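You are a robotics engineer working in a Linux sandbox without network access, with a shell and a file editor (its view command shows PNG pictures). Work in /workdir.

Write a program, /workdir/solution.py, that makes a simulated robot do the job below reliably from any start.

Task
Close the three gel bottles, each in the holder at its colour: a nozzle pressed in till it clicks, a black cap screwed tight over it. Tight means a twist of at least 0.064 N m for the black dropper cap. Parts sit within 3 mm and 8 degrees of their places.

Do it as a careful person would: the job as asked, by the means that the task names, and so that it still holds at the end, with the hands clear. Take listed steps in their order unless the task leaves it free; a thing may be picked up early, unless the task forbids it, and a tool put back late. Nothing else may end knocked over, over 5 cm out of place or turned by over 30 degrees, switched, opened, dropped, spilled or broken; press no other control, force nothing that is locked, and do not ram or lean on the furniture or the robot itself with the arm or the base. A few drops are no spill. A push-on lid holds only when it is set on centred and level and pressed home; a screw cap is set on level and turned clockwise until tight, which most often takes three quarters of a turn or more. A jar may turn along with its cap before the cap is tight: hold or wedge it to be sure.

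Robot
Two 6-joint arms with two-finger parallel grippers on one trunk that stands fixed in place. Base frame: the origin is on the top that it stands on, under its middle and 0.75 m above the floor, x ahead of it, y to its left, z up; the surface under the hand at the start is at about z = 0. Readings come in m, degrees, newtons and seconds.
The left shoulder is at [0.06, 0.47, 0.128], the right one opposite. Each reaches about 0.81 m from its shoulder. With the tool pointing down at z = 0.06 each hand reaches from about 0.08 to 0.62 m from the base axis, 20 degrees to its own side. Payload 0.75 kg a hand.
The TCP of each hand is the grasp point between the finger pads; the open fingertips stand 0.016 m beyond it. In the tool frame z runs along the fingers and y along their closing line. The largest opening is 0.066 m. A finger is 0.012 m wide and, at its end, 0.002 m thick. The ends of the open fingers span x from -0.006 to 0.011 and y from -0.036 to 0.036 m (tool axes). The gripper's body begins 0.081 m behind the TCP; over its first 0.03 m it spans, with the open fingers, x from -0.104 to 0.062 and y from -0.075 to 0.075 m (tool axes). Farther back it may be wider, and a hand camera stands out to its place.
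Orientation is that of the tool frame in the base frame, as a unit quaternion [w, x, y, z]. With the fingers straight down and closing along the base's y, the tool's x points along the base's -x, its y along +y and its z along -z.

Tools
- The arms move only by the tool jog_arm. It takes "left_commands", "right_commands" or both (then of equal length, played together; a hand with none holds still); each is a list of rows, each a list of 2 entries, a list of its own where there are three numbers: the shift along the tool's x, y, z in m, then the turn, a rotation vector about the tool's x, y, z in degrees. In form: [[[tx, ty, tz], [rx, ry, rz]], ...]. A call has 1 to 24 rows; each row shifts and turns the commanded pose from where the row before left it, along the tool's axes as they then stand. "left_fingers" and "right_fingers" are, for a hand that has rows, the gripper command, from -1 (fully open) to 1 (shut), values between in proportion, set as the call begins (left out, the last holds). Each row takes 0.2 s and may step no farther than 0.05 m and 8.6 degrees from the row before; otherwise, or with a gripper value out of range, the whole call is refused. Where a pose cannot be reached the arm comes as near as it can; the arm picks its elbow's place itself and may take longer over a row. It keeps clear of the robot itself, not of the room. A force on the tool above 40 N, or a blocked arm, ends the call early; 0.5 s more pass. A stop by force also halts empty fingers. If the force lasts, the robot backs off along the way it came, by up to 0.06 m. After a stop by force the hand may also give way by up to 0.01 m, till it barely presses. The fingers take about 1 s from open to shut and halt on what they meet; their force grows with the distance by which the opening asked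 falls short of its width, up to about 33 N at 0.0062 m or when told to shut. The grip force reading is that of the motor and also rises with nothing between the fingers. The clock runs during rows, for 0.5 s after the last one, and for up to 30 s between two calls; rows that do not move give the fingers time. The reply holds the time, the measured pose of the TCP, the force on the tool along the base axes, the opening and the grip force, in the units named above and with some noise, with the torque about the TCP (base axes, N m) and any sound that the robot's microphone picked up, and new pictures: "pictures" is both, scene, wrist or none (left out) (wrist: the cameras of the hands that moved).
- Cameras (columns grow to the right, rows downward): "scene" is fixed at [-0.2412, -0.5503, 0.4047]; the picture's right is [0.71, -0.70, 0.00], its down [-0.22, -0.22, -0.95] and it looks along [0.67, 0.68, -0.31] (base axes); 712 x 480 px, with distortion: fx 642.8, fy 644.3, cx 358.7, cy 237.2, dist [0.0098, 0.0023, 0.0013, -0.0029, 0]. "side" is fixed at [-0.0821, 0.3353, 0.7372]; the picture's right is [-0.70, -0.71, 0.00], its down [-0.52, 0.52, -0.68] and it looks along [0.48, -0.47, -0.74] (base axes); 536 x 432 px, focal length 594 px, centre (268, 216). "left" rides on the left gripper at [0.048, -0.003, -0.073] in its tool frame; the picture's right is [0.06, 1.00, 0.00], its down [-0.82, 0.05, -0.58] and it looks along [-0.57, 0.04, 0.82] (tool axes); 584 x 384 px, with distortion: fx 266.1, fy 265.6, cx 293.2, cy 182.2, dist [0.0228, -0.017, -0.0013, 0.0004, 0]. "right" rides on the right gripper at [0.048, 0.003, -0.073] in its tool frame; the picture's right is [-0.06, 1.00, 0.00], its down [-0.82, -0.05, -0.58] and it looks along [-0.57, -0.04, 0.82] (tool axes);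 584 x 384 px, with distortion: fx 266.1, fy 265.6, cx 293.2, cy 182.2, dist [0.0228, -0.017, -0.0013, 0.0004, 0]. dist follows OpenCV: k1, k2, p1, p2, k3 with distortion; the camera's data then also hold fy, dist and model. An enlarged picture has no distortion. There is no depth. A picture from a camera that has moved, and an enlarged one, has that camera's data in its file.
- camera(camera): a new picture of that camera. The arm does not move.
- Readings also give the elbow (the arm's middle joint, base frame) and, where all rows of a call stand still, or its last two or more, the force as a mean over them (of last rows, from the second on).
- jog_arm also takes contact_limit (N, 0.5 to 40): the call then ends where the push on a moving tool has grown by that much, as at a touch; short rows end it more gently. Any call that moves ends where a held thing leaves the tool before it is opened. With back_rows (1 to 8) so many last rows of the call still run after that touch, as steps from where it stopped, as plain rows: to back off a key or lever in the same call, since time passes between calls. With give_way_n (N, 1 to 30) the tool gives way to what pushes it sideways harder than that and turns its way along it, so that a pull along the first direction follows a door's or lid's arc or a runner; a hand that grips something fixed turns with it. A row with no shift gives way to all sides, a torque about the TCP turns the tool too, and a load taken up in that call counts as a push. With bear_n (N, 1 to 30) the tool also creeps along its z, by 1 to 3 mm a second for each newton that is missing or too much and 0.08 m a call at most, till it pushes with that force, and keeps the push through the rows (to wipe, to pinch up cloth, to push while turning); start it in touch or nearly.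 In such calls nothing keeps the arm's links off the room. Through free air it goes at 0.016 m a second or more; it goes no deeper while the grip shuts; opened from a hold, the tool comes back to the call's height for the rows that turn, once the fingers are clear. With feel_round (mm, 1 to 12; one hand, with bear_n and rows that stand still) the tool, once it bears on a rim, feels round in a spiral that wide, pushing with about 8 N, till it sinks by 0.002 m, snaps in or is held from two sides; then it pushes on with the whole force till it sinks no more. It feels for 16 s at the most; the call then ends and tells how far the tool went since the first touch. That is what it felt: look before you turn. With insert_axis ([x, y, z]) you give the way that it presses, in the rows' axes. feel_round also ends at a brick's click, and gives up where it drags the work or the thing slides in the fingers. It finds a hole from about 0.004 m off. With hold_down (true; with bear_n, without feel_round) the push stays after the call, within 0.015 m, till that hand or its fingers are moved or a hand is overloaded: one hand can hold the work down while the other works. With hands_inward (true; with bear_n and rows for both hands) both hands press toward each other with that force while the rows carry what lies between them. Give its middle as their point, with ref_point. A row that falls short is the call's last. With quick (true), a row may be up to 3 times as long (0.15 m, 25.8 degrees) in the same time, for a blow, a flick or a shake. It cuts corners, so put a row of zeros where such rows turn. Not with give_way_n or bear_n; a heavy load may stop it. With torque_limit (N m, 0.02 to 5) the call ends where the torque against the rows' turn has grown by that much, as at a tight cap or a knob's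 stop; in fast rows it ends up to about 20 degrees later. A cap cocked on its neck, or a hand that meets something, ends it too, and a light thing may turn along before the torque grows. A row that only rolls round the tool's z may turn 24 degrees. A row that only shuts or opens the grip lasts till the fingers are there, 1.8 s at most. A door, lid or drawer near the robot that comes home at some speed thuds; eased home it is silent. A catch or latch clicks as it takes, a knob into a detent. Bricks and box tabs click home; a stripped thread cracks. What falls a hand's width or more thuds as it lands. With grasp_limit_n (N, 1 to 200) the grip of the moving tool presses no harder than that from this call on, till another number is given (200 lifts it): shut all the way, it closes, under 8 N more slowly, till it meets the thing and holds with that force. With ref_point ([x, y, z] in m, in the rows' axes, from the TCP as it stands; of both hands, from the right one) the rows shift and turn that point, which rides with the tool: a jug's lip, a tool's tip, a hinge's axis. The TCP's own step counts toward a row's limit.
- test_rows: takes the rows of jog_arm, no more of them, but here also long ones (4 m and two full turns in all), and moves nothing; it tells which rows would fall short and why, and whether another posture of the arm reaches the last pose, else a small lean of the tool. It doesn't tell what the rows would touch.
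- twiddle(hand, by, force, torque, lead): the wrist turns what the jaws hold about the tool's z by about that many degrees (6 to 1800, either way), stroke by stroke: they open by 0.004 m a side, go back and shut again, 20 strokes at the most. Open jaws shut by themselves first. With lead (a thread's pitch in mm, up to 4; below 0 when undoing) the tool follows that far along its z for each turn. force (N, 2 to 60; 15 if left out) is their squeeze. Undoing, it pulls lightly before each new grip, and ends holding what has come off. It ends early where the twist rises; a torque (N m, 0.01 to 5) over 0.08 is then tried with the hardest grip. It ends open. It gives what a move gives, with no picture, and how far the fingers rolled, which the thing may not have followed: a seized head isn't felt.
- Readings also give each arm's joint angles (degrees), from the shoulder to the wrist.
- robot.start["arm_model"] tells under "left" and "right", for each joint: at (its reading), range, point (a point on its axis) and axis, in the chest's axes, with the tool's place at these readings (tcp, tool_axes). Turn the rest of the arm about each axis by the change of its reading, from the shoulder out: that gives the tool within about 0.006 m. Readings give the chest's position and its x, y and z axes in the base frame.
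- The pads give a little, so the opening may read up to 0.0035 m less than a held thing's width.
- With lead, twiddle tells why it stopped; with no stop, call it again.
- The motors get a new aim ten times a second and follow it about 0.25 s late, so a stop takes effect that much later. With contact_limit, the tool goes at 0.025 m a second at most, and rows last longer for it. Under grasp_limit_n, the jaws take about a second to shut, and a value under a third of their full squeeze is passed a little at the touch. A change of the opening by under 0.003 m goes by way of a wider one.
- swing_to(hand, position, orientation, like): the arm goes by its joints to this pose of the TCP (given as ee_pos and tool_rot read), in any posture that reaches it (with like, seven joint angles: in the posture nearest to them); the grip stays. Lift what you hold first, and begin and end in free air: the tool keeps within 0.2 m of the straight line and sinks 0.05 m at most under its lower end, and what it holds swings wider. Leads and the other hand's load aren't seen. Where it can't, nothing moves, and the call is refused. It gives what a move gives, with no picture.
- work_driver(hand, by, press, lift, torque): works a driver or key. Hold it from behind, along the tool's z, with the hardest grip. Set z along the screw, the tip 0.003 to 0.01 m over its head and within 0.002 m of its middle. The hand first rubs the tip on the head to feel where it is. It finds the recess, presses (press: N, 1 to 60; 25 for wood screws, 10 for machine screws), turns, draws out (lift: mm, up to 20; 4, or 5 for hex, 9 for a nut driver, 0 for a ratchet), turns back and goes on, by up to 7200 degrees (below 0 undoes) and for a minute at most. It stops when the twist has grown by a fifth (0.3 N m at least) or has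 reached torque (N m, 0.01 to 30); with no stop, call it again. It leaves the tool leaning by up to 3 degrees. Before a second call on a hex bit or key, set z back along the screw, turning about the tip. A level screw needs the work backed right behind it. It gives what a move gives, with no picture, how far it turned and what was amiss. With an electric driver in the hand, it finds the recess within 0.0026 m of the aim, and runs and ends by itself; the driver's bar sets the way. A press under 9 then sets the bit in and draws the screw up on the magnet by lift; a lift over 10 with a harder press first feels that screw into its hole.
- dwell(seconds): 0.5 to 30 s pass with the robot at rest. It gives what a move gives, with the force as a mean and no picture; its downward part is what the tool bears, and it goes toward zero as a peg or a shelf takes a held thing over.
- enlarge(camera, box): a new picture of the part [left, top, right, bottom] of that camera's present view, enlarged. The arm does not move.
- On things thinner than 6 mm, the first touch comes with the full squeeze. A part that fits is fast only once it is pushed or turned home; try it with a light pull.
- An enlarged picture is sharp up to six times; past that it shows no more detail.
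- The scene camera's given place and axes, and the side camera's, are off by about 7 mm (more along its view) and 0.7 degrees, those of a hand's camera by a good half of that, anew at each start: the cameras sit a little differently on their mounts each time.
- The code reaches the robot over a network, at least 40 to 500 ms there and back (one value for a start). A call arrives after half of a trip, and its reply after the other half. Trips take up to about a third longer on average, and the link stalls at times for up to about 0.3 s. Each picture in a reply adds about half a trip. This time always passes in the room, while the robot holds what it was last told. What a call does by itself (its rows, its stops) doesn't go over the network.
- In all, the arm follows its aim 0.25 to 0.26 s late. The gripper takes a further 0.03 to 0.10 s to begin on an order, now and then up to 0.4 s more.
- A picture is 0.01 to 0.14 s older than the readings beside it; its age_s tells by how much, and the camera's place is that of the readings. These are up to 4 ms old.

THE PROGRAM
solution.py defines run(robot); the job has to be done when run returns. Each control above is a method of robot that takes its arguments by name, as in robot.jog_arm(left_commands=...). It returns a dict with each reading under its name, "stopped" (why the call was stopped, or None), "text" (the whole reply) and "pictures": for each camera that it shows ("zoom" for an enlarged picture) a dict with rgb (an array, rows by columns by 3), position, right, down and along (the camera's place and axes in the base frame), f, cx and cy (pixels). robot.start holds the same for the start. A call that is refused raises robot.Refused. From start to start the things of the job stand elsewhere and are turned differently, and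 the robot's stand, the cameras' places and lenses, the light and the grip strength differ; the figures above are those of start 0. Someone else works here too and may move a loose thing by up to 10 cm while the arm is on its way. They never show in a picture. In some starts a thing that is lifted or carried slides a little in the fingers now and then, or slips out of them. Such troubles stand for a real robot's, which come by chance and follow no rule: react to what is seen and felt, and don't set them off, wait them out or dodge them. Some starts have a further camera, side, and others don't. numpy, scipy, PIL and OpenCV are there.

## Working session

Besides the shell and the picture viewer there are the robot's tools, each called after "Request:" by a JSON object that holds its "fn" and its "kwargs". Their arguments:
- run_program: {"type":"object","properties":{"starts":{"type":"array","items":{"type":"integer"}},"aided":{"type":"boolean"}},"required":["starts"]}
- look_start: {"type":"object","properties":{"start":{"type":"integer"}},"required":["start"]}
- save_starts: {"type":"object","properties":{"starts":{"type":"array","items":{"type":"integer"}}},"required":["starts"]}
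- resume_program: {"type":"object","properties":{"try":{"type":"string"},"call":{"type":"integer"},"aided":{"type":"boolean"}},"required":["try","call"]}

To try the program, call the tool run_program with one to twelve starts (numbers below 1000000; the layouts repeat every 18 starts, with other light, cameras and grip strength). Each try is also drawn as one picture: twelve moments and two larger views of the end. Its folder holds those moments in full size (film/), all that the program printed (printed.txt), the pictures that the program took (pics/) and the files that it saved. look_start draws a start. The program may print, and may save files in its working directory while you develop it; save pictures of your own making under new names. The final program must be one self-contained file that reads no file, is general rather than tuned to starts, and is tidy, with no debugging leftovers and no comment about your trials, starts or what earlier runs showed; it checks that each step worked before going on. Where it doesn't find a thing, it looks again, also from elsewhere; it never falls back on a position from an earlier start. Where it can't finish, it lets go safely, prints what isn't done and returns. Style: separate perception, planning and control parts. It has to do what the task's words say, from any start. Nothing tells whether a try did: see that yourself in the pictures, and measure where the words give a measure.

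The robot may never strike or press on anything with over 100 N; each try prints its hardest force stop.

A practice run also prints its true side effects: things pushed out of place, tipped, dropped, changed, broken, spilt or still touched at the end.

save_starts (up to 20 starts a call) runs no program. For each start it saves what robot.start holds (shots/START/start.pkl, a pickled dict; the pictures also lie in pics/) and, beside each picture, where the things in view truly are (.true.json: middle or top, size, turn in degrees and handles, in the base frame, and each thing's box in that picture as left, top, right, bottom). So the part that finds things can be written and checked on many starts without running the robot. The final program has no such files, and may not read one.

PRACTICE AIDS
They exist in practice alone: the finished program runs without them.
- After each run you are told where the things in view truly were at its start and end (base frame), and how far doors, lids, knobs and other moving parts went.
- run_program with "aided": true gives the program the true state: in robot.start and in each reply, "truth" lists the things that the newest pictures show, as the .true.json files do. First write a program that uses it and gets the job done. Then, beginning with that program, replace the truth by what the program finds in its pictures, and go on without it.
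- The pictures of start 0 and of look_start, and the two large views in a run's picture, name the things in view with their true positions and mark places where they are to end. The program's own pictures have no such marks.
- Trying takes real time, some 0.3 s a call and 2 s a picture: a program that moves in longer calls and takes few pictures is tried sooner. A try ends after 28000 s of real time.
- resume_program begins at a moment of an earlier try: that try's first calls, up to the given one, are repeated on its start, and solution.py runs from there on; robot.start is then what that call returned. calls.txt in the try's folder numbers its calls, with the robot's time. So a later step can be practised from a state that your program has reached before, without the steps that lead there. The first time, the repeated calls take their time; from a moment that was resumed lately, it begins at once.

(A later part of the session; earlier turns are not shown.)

```bash
cd /workdir; ls dev dev/src; wc -l dev/src/*; cat dev/src/00_head.py dev/src/10_things.py
```

```text
dev:
__pycache__
an1.pkl
an1.py
an1.txt
an2.py
an3.py
an4.py
build.py
cal1.pkl
cal1.py
draw.py
drops.pkl
drops.py
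fing1.pkl
fing1.py
fing2.pkl
fing2.py
fk1.py
fr1.py
fr2.npy
fr2.py
geo1.py
geo2.py
geo3.py
geo4.py
geo_b.pkl
geo_z.pkl
hand.pkl
harness.py
lay.py
lay2.py
lib0.py
m.png
m2.png
mont.py
mont2.py
o.py
o1.txt
o2.txt
off.py
parts_0.pkl
parts_1.pkl
parts_10.pkl
parts_11.pkl
parts_12.pkl
parts_13.pkl
parts_14.pkl
parts_15.pkl
parts_16.pkl
parts_2.pkl
parts_3.pkl
parts_4.pkl
parts_5.pkl
parts_6.pkl
parts_7.pkl
parts_8.pkl
parts_9.pkl
rect1.py
rect2.py
replay.py
s0.txt
s1.txt
scene0.png
scene1.png
scene2.png
sol.py
solution_019.py
src
src_v1
src_v2
src_v3
src_v4
surveys.py
sv
t.py
t2.py
t_cal.pkl
t_cal.py
t_drop.py
t_exp.py
t_geo.py
t_hand.py
t_hand2.py
t_lag.py
t_noz.py
t_parts.py
t_plan.py
t_route.py
t_slack.py
vis0.py
x1.py
x2.py
x3.py
x4.py
x5.py
x6.py
xc.py
xlog.py
zoomchk.py

dev/src:
00_head.py
10_things.py
20_perception.py
30_planning.py
40_control.py
50_job.py
   176 dev/src/00_head.py
   315 dev/src/10_things.py
   729 dev/src/20_perception.py
   365 dev/src/30_planning.py
   200 dev/src/40_control.py
   476 dev/src/50_job.py
  2261 total
"""Close three gel bottles: stand each in its pocket, click a nozzle in, screw a cap on.

Parts of this file: geometry, perception, planning, control, and the job that ties them together.
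Lengths are in metres and angles in radians unless a name says otherwise.
"""
import copy
import itertools
from collections import Counter
from dataclasses import dataclass, field, replace

import cv2
import numpy as np
from scipy import ndimage
from scipy.spatial.transform import Rotation

cv2.setNumThreads(1)

MM = 1e-3
DEG = np.pi / 180
SIDES = ("left", "right")
COLOURS = ("red", "green", "blue")


# ======================================================================================
# Geometry
# ======================================================================================

UP = np.array([0.0, 0.0, 1.0])
DOWN = np.diag([-1.0, 1.0, -1.0])


def unit(v):
    return v / np.maximum(np.linalg.norm(v, axis=-1, keepdims=True), 1e-12)


def turn(vector):
    """Rotation matrices of rotation vectors."""
    vector = np.asarray(vector, float)
    return Rotation.from_rotvec(vector.reshape(-1, 3)).as_matrix().reshape(vector.shape[:-1] + (3, 3))


def turn_vector(matrix):
    return Rotation.from_matrix(matrix).as_rotvec()


def about(axis, angle):
    """Rotation matrices about the x, y or z axis (0, 1, 2)."""
    angle = np.asarray(angle, float)
    i, j = (axis + 1) % 3, (axis + 2) % 3
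    out = np.zeros(angle.shape + (3, 3))
    out[..., axis, axis] = 1
    out[..., i, i] = out[..., j, j] = np.cos(angle)
    out[..., j, i] = np.sin(angle)
    out[..., i, j] = -out[..., j, i]
    return out


def frame(rotation=np.eye(3), position=(0, 0, 0)):
    """Homogeneous transforms; both arguments may be stacks."""
    rotation, position = np.asarray(rotation, float), np.asarray(position, float)
    out = np.zeros(np.broadcast_shapes(rotation.shape[:-2], position.shape[:-1]) + (4, 4))
    out[..., :3, :3] = rotation
    out[..., :3, 3] = position
    out[..., 3, 3] = 1
    return out


def level_frame(x, y, z, yaw=0.0):
    return frame(about(2, yaw), (x, y, z))


def inverse(pose):
    back = np.swapaxes(pose[..., :3, :3], -1, -2)
    return frame(back, -(back @ pose[..., :3, 3, None])[..., 0])


def apply(pose, points):
    """Points carried by a pose, or by each pose of a stack."""
    points = np.asarray(points, float)
    if pose.ndim == 2:
        return points @ pose[:3, :3].T + pose[:3, 3]
    return points @ np.swapaxes(pose[..., :3, :3], -1, -2) + pose[..., None, :3, 3]


def shifted(pose, offset):
    out = pose.copy()
    out[..., :3, 3] += offset
    return out


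def nudged(pose, step, centre=None):
    """A pose shifted by step[:3] and turned by step[3:] about a centre (base axes)."""
    centre = pose[:3, 3] if centre is None else centre
    rotation = turn(step[3:])
    return frame(rotation @ pose[:3, :3], centre + rotation @ (pose[:3, 3] - centre) + step[:3])


def difference(pose, base):
    """The step that nudges base into pose."""
    return np.r_[pose[:3, 3] - base[:3, 3], turn_vector(pose[:3, :3] @ base[:3, :3].T)]


def heading(pose):
    return np.arctan2(pose[1, 0], pose[0, 0])


def lean(pose):
    """Angle between a pose's z axis and the vertical."""
    return np.arccos(np.clip(pose[..., 2, 2], -1, 1))


def wrap(angle, period=2 * np.pi):
    return (angle + period / 2) % period - period / 2


def align(a, b):
    """The least rotation that takes direction a to direction b."""
    normal = np.cross(a, b)
    return turn(unit(normal) * np.arctan2(np.linalg.norm(normal), a @ b))


class Chain:
    """Kinematics of one arm: waist, shoulder, elbow and a three-joint wrist."""

    JOINTS = [0, 1, 3, 4, 5, 6]

    def __init__(self, start, side):
        model = start["arm_model"][side]
        chest = frame(np.array(start["chest axes"]).T, start["chest position"])
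        points = apply(chest, np.array(model["point"])[self.JOINTS])
        at = np.array(model["at"])[self.JOINTS] * DEG
        self.limits = np.array(model["range"])[self.JOINTS] * DEG
        self.sign = np.sign(model["axis"][0][2])
        self.shoulder = points[1]
        self.upper = about(1, -at[1]) @ about(2, -self.sign * at[0]) @ (points[2] - points[1]) * (1, 0, 1)
        self.fore = np.linalg.norm(points[4] - points[2])
        self.hand = np.linalg.norm(apply(chest, model["tcp"]) - points[4])

    def links(self, q):
        """Tool pose, elbow, wrist and joint axes at the joint angles q (one set or a stack)."""
        q = np.asarray(q, float)
        waist = about(2, self.sign * q[..., 0])
        upper = waist @ about(1, q[..., 1])
        fore = upper @ about(1, q[..., 2])
        roll = fore @ about(2, self.sign * q[..., 3])
        tool = roll @ about(1, q[..., 4]) @ about(2, self.sign * q[..., 5])
        elbow = self.shoulder + upper @ self.upper
        wrist = elbow + fore[..., 2] * self.fore
        axes = np.stack([self.sign * waist[..., 2], waist[..., 1], waist[..., 1],
                         self.sign * fore[..., 2], roll[..., 1], self.sign * tool[..., 2]], -2)
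        return frame(tool, wrist + tool[..., 2] * self.hand), elbow, wrist, axes

    def pose(self, q):
        return self.links(q)[0]

    def jacobian(self, q, point):
        """How a point that rides on the tool moves with each joint."""
        _, elbow, wrist, axes = self.links(q)
        return np.cross(axes, point - np.array([self.shoulder, self.shoulder, elbow, wrist, wrist, wrist])).T

    def joints(self, pose):
        """Joint angles for tool poses, elbow up and wrist bent down; NaN where out of reach."""
        wrist = pose[..., :3, 3] - pose[..., :3, 2] * self.hand - self.shoulder
        azimuth = np.arctan2(wrist[..., 1], wrist[..., 0])
        span, upper = np.linalg.norm(wrist, axis=-1), np.linalg.norm(self.upper)
        offset = np.arctan2(self.upper[0], self.upper[2])
        with np.errstate(invalid="ignore"):
            bend = np.arccos((span ** 2 - upper ** 2 - self.fore ** 2) / (2 * upper * self.fore))
        rise = np.arctan2(self.fore * np.sin(bend), upper + self.fore * np.cos(bend))
        shoulder = np.arccos(wrist[..., 2] / span) - rise - offset
        elbow = bend + offset
        rest = about(1, -shoulder - elbow) @ about(2, -azimuth) @ pose[..., :3, :3]
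        return np.stack([self.sign * azimuth, shoulder, elbow,
                         self.sign * np.arctan2(rest[..., 1, 2], rest[..., 0, 2]),
                         np.arccos(np.clip(rest[..., 2, 2], -1, 1)),
                         self.sign * np.arctan2(rest[..., 2, 1], -rest[..., 2, 0])], -1)


# ======================================================================================
# The things of the job
# ======================================================================================

BOARD_SIZE, BOARD_TOP = (0.5, 0.26), 0.009
RACK_SIZE, RACK_TOP, RACK_AHEAD = (0.132, 0.027), 0.021, 0.080
RACK_HOLES, RACK_FLOOR = (-0.048, 0.0, 0.048), 0.012
HOLDER_SIZE, HOLDER_TOP = (0.192, 0.064), 0.035
POCKET_ALONG = {"green": -0.062, "red": 0.0, "blue": 0.062}
POCKET_ACROSS, POCKET_WIDTH, POCKET_FLOOR = 0.0037, 0.0363, 0.015
DOT_ACROSS, DOT_RADIUS = -0.0234, 0.0065
LEAFLET_SIZE, LEAFLET_FOOT, LEAFLET_SLOPE = (0.42, 0.297), 0.007, 60 * DEG

# How a surface looks: brightness of a wall, extra brightness when it faces up, strength of its colour.
WHITE, BLACK, PAINT, BORE = (0.6, 0.4, 0), (0.05, 0, 0), (0.55, 0, 1), (0.3, 0, 0)
BACKGROUND = (0.58, 0, 0)

# Weights of red, green and blue that bring out a step in brightness or in a colour.
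BRIGHT = np.array([0.2, 0.3, 0.5])
TINT = {"red": np.array([0.25, -0.6, 0]), "green": np.array([-0.6, 0.25, 0]),
        "blue": np.array([-0.6, 0, 0.25]), None: np.zeros(3)}
GREY_ON_WOOD = np.array([-0.45, 0.08, 0.62])
ANY_STEP = np.zeros(3)


def ring(z, half_x, half_y=None, corner=None, centre=(0, 0)):
    """Corners of a level circle or rounded rectangle, anticlockwise."""
    half_y = half_x if half_y is None else half_y
    corner = half_x if corner is None else corner
    angle = (np.arange(32) + 0.5) * np.pi / 16
    way = np.c_[np.cos(angle), np.sin(angle)]
    flat = np.sign(way) * (half_x - corner, half_y - corner) + way * corner * 1.003 + centre
    return np.c_[flat, np.full(32, z)]


def rectangle(z, size, centre=(0, 0)):
    return np.c_[np.array([(-1, -1), (1, -1), (1, 1), (-1, 1)]) * size / 2 + centre, np.full(4, z)]


def along(corners, spacing):
    """Evenly spaced points on a line through corners, with their tangents and the stretch they lie on."""
    steps = np.diff(corners, axis=0)
    ends = np.r_[0, np.cumsum(np.linalg.norm(steps, axis=1))]
    count = max(1, round(ends[-1] / spacing))
    at = (np.arange(count) + 0.5) * ends[-1] / count
    stretch = np.searchsorted(ends, at) - 1
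    tangents = unit(steps[stretch])
    return corners[stretch] + tangents * (at - ends[stretch])[:, None], tangents, stretch


@dataclass
class Edges:
    """Points on a model's edges, with the colour step from the right of each edge to its left (zero: any step)."""
    points: np.ndarray
    tangents: np.ndarray
    steps: np.ndarray

    def __getitem__(self, chosen):
        return Edges(self.points[chosen], self.tangents[chosen], self.steps[chosen])

    def __add__(self, other):
        return Edges(np.vstack([self.points, other.points]), np.vstack([self.tangents, other.tangents]),
                     np.vstack([self.steps, other.steps]))

    @property
    def strengths(self):
        return np.where(self.steps.any(1), np.linalg.norm(self.steps, axis=1), 0.6)

    def contrast(self, steps):
        """How much of the steps seen at these points is of the kind expected."""
        return np.where(self.steps.any(1), (steps * unit(self.steps)).sum(-1), np.linalg.norm(steps, axis=-1))


def outline(corners, spacing, step, closed=True):
    points, tangents, _ = along(np.vstack([corners, corners[:1]]) if closed else corners, spacing)
    return Edges(points, tangents, np.tile(step, (len(points), 1)))


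class Solid:
    """A union of convex pieces, each spanned by two rings, that can predict its edges in a picture."""

    def __init__(self, spacing, pieces):
        self.looks = np.array([look for _, _, look in pieces] + [BACKGROUND])
        self.corners = np.array([np.vstack(piece[:2]) for piece in pieces])
        normals, offsets, samples = [], [], []
        for index, (low, high, _) in enumerate(pieces):
            walls = unit(np.cross(np.roll(low, -1, 0) - low, high - low))
            normals.append(np.vstack([walls, -UP, UP]))
            offsets.append(np.r_[(walls * low).sum(1), -low[0, 2], high[0, 2]])
            first = index * (len(low) + 2)
            for lid, corners in enumerate((low, high), len(low)):
                points, tangents, wall = along(np.vstack([corners, corners[:1]]), spacing)
                samples += [(*sample, first + k, first + lid, True) for *sample, k in zip(points, tangents, wall)]
            for k in range(len(low)):
                points, tangents, _ = along(np.array([low[k], high[k]]), spacing)
                samples += [(*sample, first + k, first + (k - 1) % len(low), False)
                            for sample in zip(points, tangents)]
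        self.normals, self.offsets = np.array(normals, np.float32), np.array(offsets, np.float32)
        self.points, self.tangents, self.face_a, self.face_b, self.sharp = map(np.array, zip(*samples))

    def cast(self, eye, targets, up):
        """For rays from the eye to targets: the share of the way to the first hit, and how the hit looks."""
        rates = self.normals @ (targets - eye).T.astype(np.float32)
        room = (self.offsets - self.normals @ eye - 0.03 * MM).astype(np.float32)
        with np.errstate(divide="ignore", invalid="ignore"):
            shares = room[..., None] / rates
        entries = np.where(rates < 0, shares, -np.inf)
        entry = entries.max(1)
        entry[entry > np.where(rates > 0, shares, np.inf).min(1)] = np.inf
        piece, ray = entry.argmin(0), np.arange(len(targets))
        facing = np.maximum(self.normals[piece, entries[piece, :, ray].argmax(1)] @ up, 0)
        look = self.looks[np.where(np.isfinite(entry[piece, ray]), piece, -1)]
        return entry[piece, ray], np.c_[look[:, 0] + look[:, 1] * facing, look[:, 2]]

    def contours(self, eye, up):
        """The edges that show from a place, whatever the light; eye and up are given in the solid's frame."""
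        front = (self.normals @ eye > self.offsets).ravel()
        a, b = front[self.face_a], front[self.face_b]
        chosen = np.flatnonzero(np.where(self.sharp, a | b, a != b))
        chosen = chosen[self.cast(eye, self.points[chosen], up)[0] > 0.997]
        chosen = chosen[np.abs((unit(eye - self.points[chosen]) * self.tangents[chosen]).sum(1)) < 0.95]
        return Edges(self.points[chosen], self.tangents[chosen], np.zeros((len(chosen), 3)))

    def edges(self, eye, up, colour):
        """The contours that stand out under a light from above."""
        edges = self.contours(eye, up)
        across = 0.3 * MM * unit(np.cross(eye - edges.points, edges.tangents))
        left, right = np.split(self.cast(eye, np.vstack([edges.points + across, edges.points - across]), up)[1], 2)
        step, size = left - right, np.abs(left - right) @ (1, 0.5)
        edges.steps = (step[:, :1] * BRIGHT + step[:, 1:] * TINT[colour]) / np.maximum(size, 0.4)[:, None]
        return edges[size > 0.15]


def turned(look, *sections):
    """Pieces of a round body from sections (low z, low radius, high z, high radius) in millimetres."""
    return [(ring(z0 * MM, r0 * MM), ring(z1 * MM, r1 * MM), look) for z0, r0, z1, r1 in sections]


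def squared(look, *levels):
    """Pieces of a body with a rounded square section from levels (z, half width, corner radius) in millimetres."""
    rings = [ring(z * MM, half * MM, half * MM, corner * MM) for z, half, corner in levels]
    return [(low, high, look) for low, high in zip(rings, rings[1:])]


@dataclass(eq=False)
class Kind:
    """A sort of part. Its frame has the origin under its foot and z along its axis."""
    name: str
    solid: Solid
    length: float
    radius: float
    bulk: float             # height of the middle of its bulk
    seat: float             # height of its foot over the bottle's, once it is in place
    mouth: float            # how far above its seat it enters the close fit
    loose: float            # how far above its seat it rests before it is fastened
    detail: float           # size of the smallest feature that tells where it is
    sure: float             # score above which a fit needs no second opinion
    width: float            # where the fingers hold it
    held_openings: tuple    # the range in which the opening reads in a sound grip
    squeeze: float          # newtons
    grip_heights: tuple     # for a grip along its axis, and for one from the side
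    makeshifts: tuple       # height and width of other places to hold it by
    lying: float            # its tilt when it lies on a flat floor
    rights_itself: float    # a tilt at which it may be let go and still comes to stand
    square: bool = False


def nozzle_pieces(z):
    return turned(WHITE, (z, 5, z + 2.5, 6.2), (z + 2.5, 6.2, z + 9, 6.2), (z + 9, 8.75, z + 11.5, 8.75),
                  (z + 11.5, 7, z + 20, 7), (z + 20, 3.8, z + 32, 1.6))


BOTTLE_PIECES = (squared(PAINT, (0, 15, 1.9), (2, 17, 3.9), (55.4, 17, 3.9), (57.4, 15, 1.9))
                 + turned(PAINT, (57.4, 14.7, 62, 11)) + turned(WHITE, (62, 9.5, 76, 9.5)))
LABELS = apply(frame(about(2, np.arange(4) * np.pi / 2) @ about(0, np.pi / 2)),
               rectangle(17 * MM, (25.2 * MM, 20.2 * MM), (0, 38.5 * MM)))
BOTTLE = Kind(
    "bottle", Solid(3 * MM, BOTTLE_PIECES + turned(BORE, (70, 6.5, 76.1, 6.5))),
    length=76 * MM, radius=17 * MM, bulk=30 * MM, seat=0.0, mouth=20 * MM, loose=0.0, detail=2 * MM, sure=0.8,
    width=34 * MM, held_openings=(15 * MM, 47 * MM), squeeze=20, grip_heights=(44 * MM, 34 * MM),
    makeshifts=((11 * MM, 34 * MM), (22 * MM, 34 * MM), (47 * MM, 34 * MM), (70 * MM, 19 * MM)),
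    lying=90 * DEG, rights_itself=0.0, square=True)
NOZZLE = Kind(
    "nozzle", Solid(1.5 * MM, nozzle_pieces(0)),
    length=32 * MM, radius=8.75 * MM, bulk=13 * MM, seat=67 * MM, mouth=9 * MM, loose=5 * MM, detail=1 * MM, sure=0.68,
    width=14 * MM, held_openings=(10.5 * MM, 18 * MM), squeeze=200, grip_heights=(18.8 * MM, 18.4 * MM),
    makeshifts=(), lying=101.6 * DEG, rights_itself=8 * DEG)
CAP = Kind(
    "cap", Solid(2.2 * MM, turned(BLACK, (0, 12.9, 25, 12.9), (25, 12.9, 27.1, 12), (27.1, 12, 28, 10),
                                  (28, 8.45, 41, 7.3), (41, 7.3, 43, 6))),
    length=43 * MM, radius=12.9 * MM, bulk=17 * MM, seat=63 * MM, mouth=15 * MM, loose=4 * MM, detail=1.8 * MM,
    sure=0.92, width=25.8 * MM, held_openings=(12 * MM, 28 * MM), squeeze=20, grip_heights=(12 * MM, 14 * MM),
    makeshifts=((6 * MM, 25.8 * MM), (21 * MM, 25.8 * MM), (36 * MM, 15.6 * MM)), lying=90 * DEG, rights_itself=0.0)
KINDS = (BOTTLE, NOZZLE, CAP)
NOZZLE_HOLE = outline(ring(NOZZLE.length, 0.7 * MM), 0.25 * MM, -1.5 * BRIGHT)
BOTTLE_WITH_NOZZLE = replace(BOTTLE, solid=Solid(2 * MM, BOTTLE_PIECES + nozzle_pieces(NOZZLE.seat / MM)))


@dataclass(eq=False)
class Part:
    kind: Kind
    colour: str
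    pose: np.ndarray
    score: float = 0.0
    sunk: float = 0.0       # how much of it, from the foot up, is hidden in something else
    shaded: bool = False    # a nozzle in the hand's shadow, darker or brighter than what is around it

    @property
    def middle(self):
        return apply(self.pose, UP * self.kind.bulk)

    @property
    def upright(self):
        return lean(self.pose) < 8 * DEG

    def edges(self, view, pose):
        """Its edges in a view, were it at a pose."""
        eye, up, solid = apply(inverse(pose), view.eye), pose[2, :3], self.kind.solid
        edges = solid.contours(eye, up) if self.shaded else solid.edges(eye, up, self.colour)
        if self.shaded and unit(eye - UP * NOZZLE.length)[2] > 0.6:
            edges = edges + NOZZLE_HOLE
        for label in LABELS if self.kind.square else []:
            if unit(eye - label.mean(0)) @ unit(label.mean(0) * (1, 1, 0)) > 0.3:
                edges = edges + outline(label, 4 * MM, -TINT[self.colour])
        return edges[edges.points[:, 2] >= self.sunk]

    def __str__(self):
        return f"{self.colour} {self.kind.name}" if self.colour else self.kind.name


@dataclass
class Scene:
    """What is known of the room. The fixtures' frames lie on the table, z up."""
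    holder: np.ndarray
    board: np.ndarray = None
    leaflet: np.ndarray = None
    loose: list = field(default_factory=list)
    stacks: dict = field(default_factory=lambda: {colour: [] for colour in COLOURS})
    vacant: list = field(default_factory=list)      # places where a part was looked for in vain
    blocked: list = field(default_factory=list)     # places where a part could not be put down

    @property
    def parts(self):
        return sum(self.stacks.values(), self.loose)

    def seat(self, kind, colour):
        """Where a part belongs in the stack of a colour."""
        if kind is BOTTLE:
            return self.holder @ level_frame(POCKET_ALONG[colour], POCKET_ACROSS, POCKET_FLOOR)
        return shifted(self.stacks[colour][0].pose, UP * kind.seat)

    def lacking(self, kind):
        """The colours whose stack is ready for a part of this kind."""
        return [colour for colour, stack in self.stacks.items() if len(stack) == KINDS.index(kind)]

    def seated(self, part):
        """The colour of the stack on which a loose part already stands, if any."""
        for colour in self.lacking(part.kind):
            x, y, z = apply(inverse(self.seat(part.kind, colour)), part.pose[:3, 3])
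            if part.colour in (None, colour) and part.upright and np.hypot(x, y) < 6 * MM and abs(z) < 10 * MM:
                return colour
        return None

    def missing(self, held=None):
        """Kind, colour and number of the parts whose places are not known."""
        known = [(part.kind, part.colour) for part in self.parts + [held] if part]
        needed = [(BOTTLE, colour, 1) for colour in COLOURS] + [(CAP, None, 3), (NOZZLE, None, 3)]
        return [(kind, colour, count - known.count((kind, colour))) for kind, colour, count in needed
                if known.count((kind, colour)) < count]

    def move_holder(self, pose):
        for part in sum(self.stacks.values(), []):
            part.pose = pose @ inverse(self.holder) @ part.pose
        self.holder = pose

    def floor(self, point):
        """Height of what an upright part would stand on at a point."""
        x, y, _ = apply(inverse(self.holder), point)
        if abs(x) < HOLDER_SIZE[0] / 2 and abs(y) < HOLDER_SIZE[1] / 2:
            gaps = np.abs(x - np.array(list(POCKET_ALONG.values()))).min(), abs(y - POCKET_ACROSS)
            return POCKET_FLOOR if max(gaps) < POCKET_WIDTH / 2 else HOLDER_TOP
        x, y, _ = apply(inverse(self.board), point)
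        if np.hypot(np.abs(x - np.array(RACK_HOLES)).min(), y - RACK_AHEAD) < 5 * MM:
            return RACK_FLOOR
        if abs(x) < RACK_SIZE[0] / 2 and abs(y - RACK_AHEAD) < RACK_SIZE[1] / 2:
            return RACK_TOP
        return BOARD_TOP if abs(x) < BOARD_SIZE[0] / 2 and abs(y) < BOARD_SIZE[1] / 2 else 0.0


LEAFLET_FACE = frame(about(0, LEAFLET_SLOPE), (0, 0, LEAFLET_FOOT))
LEAFLET_CORNERS = apply(LEAFLET_FACE, rectangle(0, LEAFLET_SIZE, (0, LEAFLET_SIZE[1] / 2)))

FIXTURE_EDGES = {
    "holder": sum((outline(rectangle(HOLDER_TOP, (POCKET_WIDTH,) * 2, (x, POCKET_ACROSS)), 4 * MM, -BRIGHT)
                   + outline(ring(HOLDER_TOP, DOT_RADIUS, centre=(x, DOT_ACROSS)), 2.5 * MM, TINT[colour])
                   for colour, x in POCKET_ALONG.items()),
                  outline(rectangle(HOLDER_TOP, HOLDER_SIZE), 4 * MM, ANY_STEP)),
    "board": sum((outline(ring(RACK_TOP, 6.8 * MM, centre=(x, RACK_AHEAD)), 4 * MM, -BRIGHT) for x in RACK_HOLES),
                 outline(rectangle(BOARD_TOP, BOARD_SIZE), 8 * MM, GREY_ON_WOOD)),
    "leaflet": outline(LEAFLET_CORNERS[[3, 0, 1, 2]], 12 * MM, BRIGHT, closed=False),
}

# One finger in the tool frame, y counted outward from the fingertip: the corners that outline it in
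# the hand's camera, and rectangles (z, x from, x to, y from, y to) that enclose it.
FINGER_OUTLINE = np.array([(-19.5, 4.7, -36), (-1.7, 0, 15.6), (8.2, 0, 15.6), (8.2, 2, 15.6), (13.4, 12.8, -10)]) * MM
FINGER_SECTIONS = np.array([(15.6, -2, 8.2, 0, 2), (-10, -11, 13.4, 2.3, 13), (-45, -23, 24, 5.5, 27),
                            (-70, -23, 24, 7, 27)]) * MM
WIDE_OPEN = 0.066
GRIP_DEPTH = 11.6 * MM      # a held part's axis crosses the fingers this far beyond the TCP


def finger(points, opening, side):
    return (points + (0, opening / 2, 0)) * (1, side, 1)
```

```bash
cd /workdir; cat dev/src/50_job.py
```

```text
# ======================================================================================
# The job
# ======================================================================================

# Tool poses of the left hand for a look around (x, y, z, yaw, tilt); the right hand's mirror them.
SWEEP = [(0.16, 0.38, 0.21, -70, 20), (0.36, 0.38, 0.21, -90, 0), (0.36, 0.22, 0.21, -90, 0),
         (0.38, 0.10, 0.22, 180, 0), (0.16, 0.12, 0.21, -90, -10), (0.12, 0.24, 0.21, -30, 0),
         (0.28, 0.10, 0.23, 0, -10), (0.34, 0.04, 0.21, 90, -10)]
SWEEP_VARIANTS = [(0, 0, 0, 0, 0), (0, 0.03, -0.03, 35, 0), (0.02, 0.02, 0.03, -35, 10)]
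PARKED = (0.24, 0.40, 0.26, 0, 0)

# Where to try the mouth of a pocket or a neck, in tool axes from where it was seen.
TRIALS = np.array([(0, 0, 0), (1.4, 0, 0), (-1.4, 0, 0), (0, 1.2, 0), (0, -1.2, 0), (2.8, 0, 0), (-2.8, 0, 0)]) * MM

THREAD = 720 * DEG          # length of the cap's thread
TIGHT_TWIST = 0.11          # N m beyond friction: well over what is asked, and less than turns the holder
ENOUGH_TWIST = 0.075
TROUBLES = 10               # mishaps that are put up with for each kind of part
MOVES = 40                  # moves that are spent on each kind of part at most


def mirrored(side, x, y, z, yaw, tilt):
    sign = 1 if side == "left" else -1
    return frame(about(2, sign * yaw * DEG) @ DOWN @ about(1, -tilt * DEG), (x, sign * y, z))


@dataclass
class Hold:
    """A part between an arm's fingers, and its pose in the tool frame."""
    arm: Arm
    part: Part
    pose: np.ndarray
    origin: np.ndarray      # where it was picked up
    engaged: bool = False   # on its seat, where lifting it might take the bottle along

    @property
    def load(self):
        return apply(self.pose, self.part.kind.solid.corners[:, ::4].reshape(-1, 3))

    def located(self):
        self.part.pose = self.arm.pose @ self.pose
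        return self.part

    def tool_for(self, target):
        return target @ inverse(self.pose)

    def height_over(self, target):
        return self.located().pose[2, 3] - target[2, 3]

    def feel(self):
        low, high = self.part.kind.held_openings
        if not low < self.arm.opening < high:
            raise Trouble(f"the {self.part} is not firmly between the fingers")

    def look(self):
        """Check how the part lies in the fingers. Returns the picture without the part."""
        view = self.arm.look()
        self.feel()
        seen = in_hand(self.located(), view)
        if seen.score < 0.5:
            raise Trouble(f"the {self.part} has turned in the fingers")
        self.pose = inverse(view.tool) @ seen.pose
        return masked([view], [self.located()])[0]


class Job:
    def __init__(self, robot):
        self.arms = {side: Arm(robot, side) for side in SIDES}
        self.models = {side: arm.model for side, arm in self.arms.items()}
        self.parked = {side: mirrored(side, *PARKED) for side in SIDES}
        self.variants = itertools.cycle(SWEEP_VARIANTS)
        self.scene = None
        self.hold = None
        self.focus = None       # where to look after a mishap; None for everywhere

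    # ---- Getting about

    def room(self, arm, without=()):
        return Room(self.scene, without, [self.parked[side] for side in SIDES if side != arm.side])

    def planner(self, part, colour):
        return Planner(self.models, self.scene, part, colour, self.parked)

    def go(self, arm, q):
        load = self.hold.load if self.hold and self.hold.arm is arm else np.zeros((0, 3))
        paths = route(arm.model, self.room(arm), arm.q, q, arm.opening, load) if np.isfinite(q).all() else None
        if paths is None:
            raise NoWay(f"no free way for the {arm.side} arm")
        arm.follow(*(path for path in paths if len(path) > 1))

    def park(self, arm):
        if np.linalg.norm(arm.pose[:3, 3] - self.parked[arm.side][:3, 3]) > 0.03:
            self.go(arm, arm.model.joints(self.parked[arm.side]))

    def take(self, side):
        """One arm, once the other is out of its way."""
        self.park(self.arms[SIDES[side == "left"]])
        return self.arms[side]

    def withdraw(self, arm):
        """Open the fingers a little, back them off, and open them wide."""
        arm.relax()
        arm.grip(min(arm.opening + 13 * MM, WIDE_OPEN))
        arm.retreat(backed_off(arm.pose))
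        arm.grip(WIDE_OPEN)

    # ---- Looking

    def picture_from(self, arm, q):
        """A list of one picture, or of none if the arm cannot get there."""
        try:
            self.go(arm, q)
        except NoWay:
            return []
        return masked([arm.look()], [self.hold.located()] if self.hold else [])

    def look_at(self, point, distance, count, side=None):
        """Pictures of a point from differing sides."""
        views = []
        for side in [side] if side else SIDES[::1 if point[1] > 0 else -1]:
            arm = self.arms[side]
            places, ways, costs = viewpoints(arm.model, self.room(arm), point, distance)
            while len(views) < count and np.isfinite(costs).any():
                best = (costs + 0.3 * np.abs(places - arm.q).max(1)).argmin()
                costs = costs + 8 * np.maximum(0.7 - np.linalg.norm(ways - ways[best], axis=1), 0)
                costs[best] = np.inf
                views += self.picture_from(self.take(side), places[best])
        return views

    def sweep(self):
        """Pictures of the whole table, each time from somewhat different places."""
        views, variant = [], next(self.variants)
        for side in SIDES:
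            arm = self.take(side)
            for place in np.add(SWEEP, variant):
                views += self.picture_from(arm, arm.model.joints(mirrored(side, *place)))
        return views

    def survey(self):
        """Calibrate the arms and find everything."""
        for _ in SWEEP_VARIANTS:
            views = self.sweep()
            for pair in holder_dots(views)[:1]:
                for side in SIDES[::-1]:
                    views += self.look_at(pair.holder[:3, 3] + UP * HOLDER_TOP, 0.25, 2, side)
                self.scene = Calibration(self.models, views).solve()
            if self.scene:
                break
            for model in self.models.values():
                model.errors = np.zeros(9)
        else:
            raise Trouble("the holder cannot be found")
        review(self.scene, views)
        for _ in SWEEP_VARIANTS[1:]:
            if self.scene.missing():
                views += self.sweep()
                review(self.scene, views)

    def look_closer(self, part):
        """Make sure how a part lies."""
        self.focus = part.middle
        views = self.look_at(part.middle, 0.17, 3)
        seen = settle(scan(part, views, 2 * part.kind.detail, 2 * MM), views, self.scene) if views[1:] else part
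        if seen.score < part.kind.sure - 0.1:
            seen = max(seen, examine(part.kind, part.colour, part.middle, views, self.scene), key=lambda p: p.score)
        self.update(part, seen if seen.score > LIKELY else None)

    def update(self, part, seen):
        """Note where a loose part has been seen, or that it is gone."""
        if not seen:
            self.scene.loose.remove(part)
            self.scene.vacant.append(part.middle)
            raise Trouble(f"the {part} is not where it was")
        part.pose, part.score = seen.pose, seen.score

    # ---- Picking and putting

    def choose(self, kind):
        """The next part to move, the colour of its stack, and the move."""
        pairs = [(part, colour) for colour in self.scene.lacking(kind) for part in self.scene.loose
                 if part.kind is kind and part.colour in (None, colour)]
        pairs.sort(key=lambda pair: (not pair[0].upright,
                                     np.linalg.norm(pair[0].middle - self.scene.seat(kind, pair[1])[:3, 3])))
        for part in dict.fromkeys(part for part, _ in pairs):
            if not part.upright:
                self.look_closer(part)
            for colour in [colour for other, colour in pairs if other is part]:
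                move = self.planner(part, colour).next_move()
                if move:
                    return part, colour, move
        self.focus = None
        raise Trouble(f"there is no way to grip a {kind.name}" if pairs else f"a {kind.name} is missing")

    def grasp(self, part, move):
        arm, kind, pads = self.take(move.side), part.kind, UP * GRIP_DEPTH
        spin, grip = frame(about(2, move.spin)), grip_pose(kind, np.array(move.slant))
        self.focus = part.middle
        self.go(arm, arm.model.joints(backed_off(part.pose @ spin @ grip)))
        self.update(part, confirm(part, [arm.look()], self.scene))
        self.scene.loose.remove(part)
        arm.grip(ready_opening(kind))
        arm.approach(part.pose @ spin @ grip)
        arm.trim(pads, apply(part.pose @ spin @ grip, pads), 0.7 * MM, 1 * MM)
        hold = Hold(arm, part, centred(inverse(arm.pose) @ part.pose @ spin, inverse(grip)), part.pose @ spin)
        arm.grip(0, kind.squeeze)
        hold.feel()
        if move.last and arm.opening > kind.width + 0.7 * MM:
            raise Trouble(f"the {part} is not gripped squarely")
        self.hold = hold

    def lift(self):
        arm = self.hold.arm
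        arm.retreat(shifted(arm.pose, UP * HOVER))
        self.hold.look()

    def carry(self, tool):
        """Bring the hand with the held part to a pose. Returns a picture from there."""
        arm = self.hold.arm
        self.focus = tool[:3, 3]
        self.go(arm, arm.model.joints(tool))
        return self.hold.look()

    def put(self, target):
        """Set the held part down on the table or the board."""
        self.carry(self.hold.tool_for(shifted(target, UP * HOVER)))
        self.set_down(target)

    def set_down(self, target):
        hold, arm = self.hold, self.hold.arm
        self.scene.blocked.append(target[:3, 3])
        arm.approach(hold.tool_for(shifted(target, UP * 2 * MM)))
        self.scene.blocked.pop()
        arm.bear(2.5)
        hold.feel()
        part = hold.located()
        if lean(target) < 20 * DEG:
            part.pose = level_frame(*part.middle[:2], self.scene.floor(part.middle), heading(part.pose))
        self.release(self.scene.loose)

    def release(self, pile):
        arm, part, self.hold = self.hold.arm, self.hold.part, None
        pile.append(part)
        self.withdraw(arm)

    # ---- Assembly

    def sight_seat(self, colour, yaw):
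        """Hover beside the held part's seat, so that the camera looks down on it, and tell where it is."""
        hold, scene, kind = self.hold, self.scene, self.hold.part.kind
        for _ in range(3):
            tool = hold.tool_for(scene.seat(kind, colour) @ level_frame(0, 0, kind.mouth + 34 * MM, yaw))
            if kind is not BOTTLE:
                aside = np.array([tool @ frame(position=(-x * MM, 0, 0)) for x in (24, 16, 8, 0)])
                tool = aside[(strain(hold.arm.model, self.room(hold.arm), aside, kind.width) + np.arange(4)).argmin()]
            view = self.carry(tool)
            if not (track_holder(scene, [view]) if kind is BOTTLE else track_stack(scene, colour, view)):
                break
            seat = scene.seat(kind, colour) @ frame(about(2, yaw))
            if np.linalg.norm((seat - hold.located().pose)[:2, 3]) < 40 * MM:
                return seat
        raise Trouble("the holder is not where it was")

    def insert(self, colour, target):
        """Lower the held part into its pocket, or into or over the bottle's neck."""
        hold, arm, kind = self.hold, self.hold.arm, self.hold.part.kind
        seat = self.sight_seat(colour, heading(inverse(self.scene.seat(kind, colour)) @ target))
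        if np.pi - lean(hold.pose) > 12 * DEG:
            raise Trouble(f"the {hold.part} has turned in the fingers")
        if kind is not BOTTLE:
            arm.slide(hold.tool_for(shifted(seat, UP * (kind.mouth + 27 * MM))))
        foot, move = hold.pose[:3, 3], arm.approach
        for offset in TRIALS:
            move(hold.tool_for(shifted(seat, UP * (kind.mouth + 5 * MM))))
            mouth, move = apply(seat, UP * kind.mouth) + arm.pose[:3, :3] @ offset, arm.slide
            arm.trim(foot, mouth - arm.way_down(foot) * 5 * MM, 0.5 * MM, 1.5 * MM)
            arm.sounds = ""
            arm.lower(hold.height_over(seat) - kind.mouth + 2.5 * MM)
            arm.bear(3.5)
            hold.feel()
            if self.click_in(seat) if kind is NOZZLE else self.sink_in(seat):
                return
        raise Trouble(f"the {hold.part} does not go in")

    def sink_in(self, seat):
        """Let a bottle or a cap down till it rests. Tells whether it got in."""
        hold, kind = self.hold, self.hold.part.kind
        if kind.loose + 4 * MM < hold.height_over(seat) < kind.mouth - 3 * MM:
            hold.arm.slide(hold.tool_for(shifted(seat, UP * (kind.loose + 2 * MM))), pace=0.15, free=False)
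            hold.arm.bear(3)
        return hold.height_over(seat) < kind.loose + 5.5 * MM

    def click_in(self, seat):
        """Press a nozzle home, and no harder than it takes. Tells whether it got there."""
        hold = self.hold
        for force in (9, 13, 17, 21, 25):
            if "snap" in hold.arm.sounds or (force > 17 and hold.height_over(seat) > NOZZLE.mouth - 2 * MM):
                break
            hold.arm.press(force)
        return "snap" in hold.arm.sounds or hold.height_over(seat) < 3 * MM

    def stroke(self, room_to_turn, twists, step):
        """Turn the held cap step by step till it is tight or the wrist is at its end. Tells which, and how far."""
        arm, turned_by, loaded = self.hold.arm, 0.0, 0
        for count in itertools.count():
            angle = 3 * DEG if loaded else step(turned_by)
            if turned_by + angle > room_to_turn:
                return False, turned_by
            if count % 12 == 0:
                arm.press(3)
            friction = np.median(twists)
            arm.roll(angle)
            turned_by += angle
            twists.append(arm.twist)
            loaded = loaded + 1 if arm.twist - friction > ENOUGH_TWIST else 0
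            if loaded and arm.steady_twist() - friction > (TIGHT_TWIST if loaded < 6 else ENOUGH_TWIST):
                return True, turned_by

    def wind_back(self, room):
        """Open the fingers, turn the hand back, and see the cap from two sides on the way."""
        hold, arm = self.hold, self.hold.arm
        cap = replace(hold.part, pose=level_frame(*hold.located().pose[:3, 3]))
        arm.relax()
        arm.grip(ready_opening(CAP))
        back, views = stroke_range(arm.model, room, arm.q, ready_opening(CAP))[0], []
        for angle in (min(back + np.pi, 0), max(back, -np.pi)):
            arm.roll(angle)
            views.append(arm.look())
        cap = refine(cap, views, spread(3 * MM, 0.5 * DEG))
        hold.pose = inverse(arm.pose) @ level_frame(*cap.pose[:3, 3])

    def regrip(self):
        """Close the fingers on the cap again, with the hand level and centred on it."""
        hold, arm, pads = self.hold, self.hold.arm, UP * GRIP_DEPTH
        cap = hold.located().pose
        middle = apply(cap, UP * CAP.grip_heights[0])
        if np.pi - lean(arm.pose) > 1.5 * DEG:
            arm.slide(frame(align(arm.pose[:3, 2], -UP) @ arm.pose[:3, :3], middle) @ frame(position=-pads), pace=0.1)
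        arm.trim(pads, middle, 0.6 * MM, 2 * MM)
        hold.pose = inverse(arm.pose) @ cap
        arm.grip(0, CAP.squeeze)
        hold.feel()

    def screw(self, colour):
        """Turn the held cap tight. If it grows tight before the thread is used up, a fresh grip must bear that out."""
        arm, twists, total, was_tight = self.hold.arm, [0.03] * 3, 0.0, False
        room = self.room(arm, self.scene.stacks[colour])

        def step(turned_by):
            near_end = was_tight and turned_by < 30 * DEG or -60 * DEG < total + turned_by - THREAD < 60 * DEG
            return (5 if near_end else 10) * DEG

        for _ in range(25):
            tight, angle = self.stroke(stroke_range(arm.model, room, arm.q, ready_opening(CAP))[1], twists, step)
            total += angle
            self.wind_back(room)
            if tight and (total > 0.92 * THREAD or was_tight and angle < 30 * DEG):
                if self.hold.height_over(self.scene.seat(CAP, colour)) < CAP.loose:
                    return
            if total > 2 * THREAD:
                break
            was_tight = tight
            self.regrip()
        raise Trouble("the cap does not get tight")

    def advance(self, kind):
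        """Make one move: bring a part to its stack and fasten it there, or to a place from where that is easier."""
        part, colour, move = self.choose(kind)
        seated = self.scene.seated(part)
        self.grasp(part, move)
        if seated:
            self.hold.engaged, colour = True, seated
            if kind is NOZZLE and not self.click_in(self.scene.seat(kind, colour)):
                raise Trouble("the nozzle does not click")
        else:
            self.lift()
            if not move.last:
                return self.put(move.target)
            self.insert(colour, move.target)
            self.hold.engaged = True
        if kind is CAP:
            self.screw(colour)
        part.pose = self.scene.seat(kind, colour)
        self.release(self.scene.stacks[colour])

    # ---- The whole

    def get_clear(self):
        """Take the hands away from the work after a mishap."""
        if self.hold:
            arm = self.hold.arm
            arm.rest()
            if arm.opening < 1.5 * MM:
                self.hold, self.focus = None, arm.pose[:3, 3]
            elif self.hold.engaged:
                self.hold.located()
                self.release(self.scene.loose)
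            else:
                arm.retreat(shifted(arm.pose, UP * max(0.16 - arm.pose[2, 3], 0.01)))
        for arm in self.arms.values():
            if arm.opening < WIDE_OPEN - 2 * MM and not (self.hold and self.hold.arm is arm):
                self.withdraw(arm)

    def let_go(self):
        """Put down what is still held, on a free spot or else where it came from."""
        hold = self.hold
        colour = hold.part.colour or next(colour for colour in COLOURS if self.scene.stacks[colour])
        target = self.planner(hold.part, colour).resting_place(hold.arm.side, inverse(hold.pose))
        if target is None:
            target = hold.origin
        self.go(hold.arm, hold.arm.model.joints(hold.tool_for(shifted(target, UP * HOVER))))
        self.set_down(target)

    def recover(self, thorough):
        """Get clear, look at how things are now, and put down what is still held."""
        self.get_clear()
        side, views = self.hold and self.hold.arm.side, []
        if self.focus is not None:
            views = self.look_at(np.r_[self.focus[:2], HOLDER_TOP], 0.26, 4, side)
        if not self.hold and (thorough or not views):
            views += self.sweep()
        if views:
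            review(self.scene, views, self.hold and self.hold.part)
        if self.hold:
            self.let_go()

    def work(self):
        """Go on till every stack is complete, or patience with what it lacks is at an end."""
        moves, troubles, in_a_row = Counter(), Counter(), 0

        def due():
            return next((kind for kind in KINDS
                         if self.scene.lacking(kind) and moves[kind] < MOVES and troubles[kind] < TROUBLES), None)

        while kind := due():
            try:
                if in_a_row:
                    self.recover(thorough=in_a_row > 1)
                    kind = due() or kind
                moves[kind] += 1
                self.advance(kind)
                in_a_row = 0
            except Trouble as trouble:
                print(f"Looking again: {trouble}.")
                troubles[kind] += 1
                in_a_row += 1

    def retire(self):
        """Leave nothing in the hands, and the hands clear of everything."""
        for _ in range(3):
            try:
                self.get_clear()
                if self.hold:
                    self.let_go()
                for arm in self.arms.values():
                    self.park(arm)
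                return
            except Trouble as trouble:
                print(f"Trying another way to leave: {trouble}.")

    def undone(self):
        stacks = self.scene.stacks if self.scene else dict.fromkeys(COLOURS, [])
        wants = ("is not in the holder", "has no nozzle clicked in", "has no cap screwed tight")
        return [f"the {colour} bottle {want}" for colour, stack in stacks.items() for want in wants[len(stack):]]


def run(robot):
    job = Job(robot)
    try:
        job.survey()
        job.work()
    except Trouble as trouble:
        print(f"Giving up: {trouble}.")
    job.retire()
    print(f"Not done: {'; '.join(job.undone())}." if job.undone() else "All three bottles are closed.")
```

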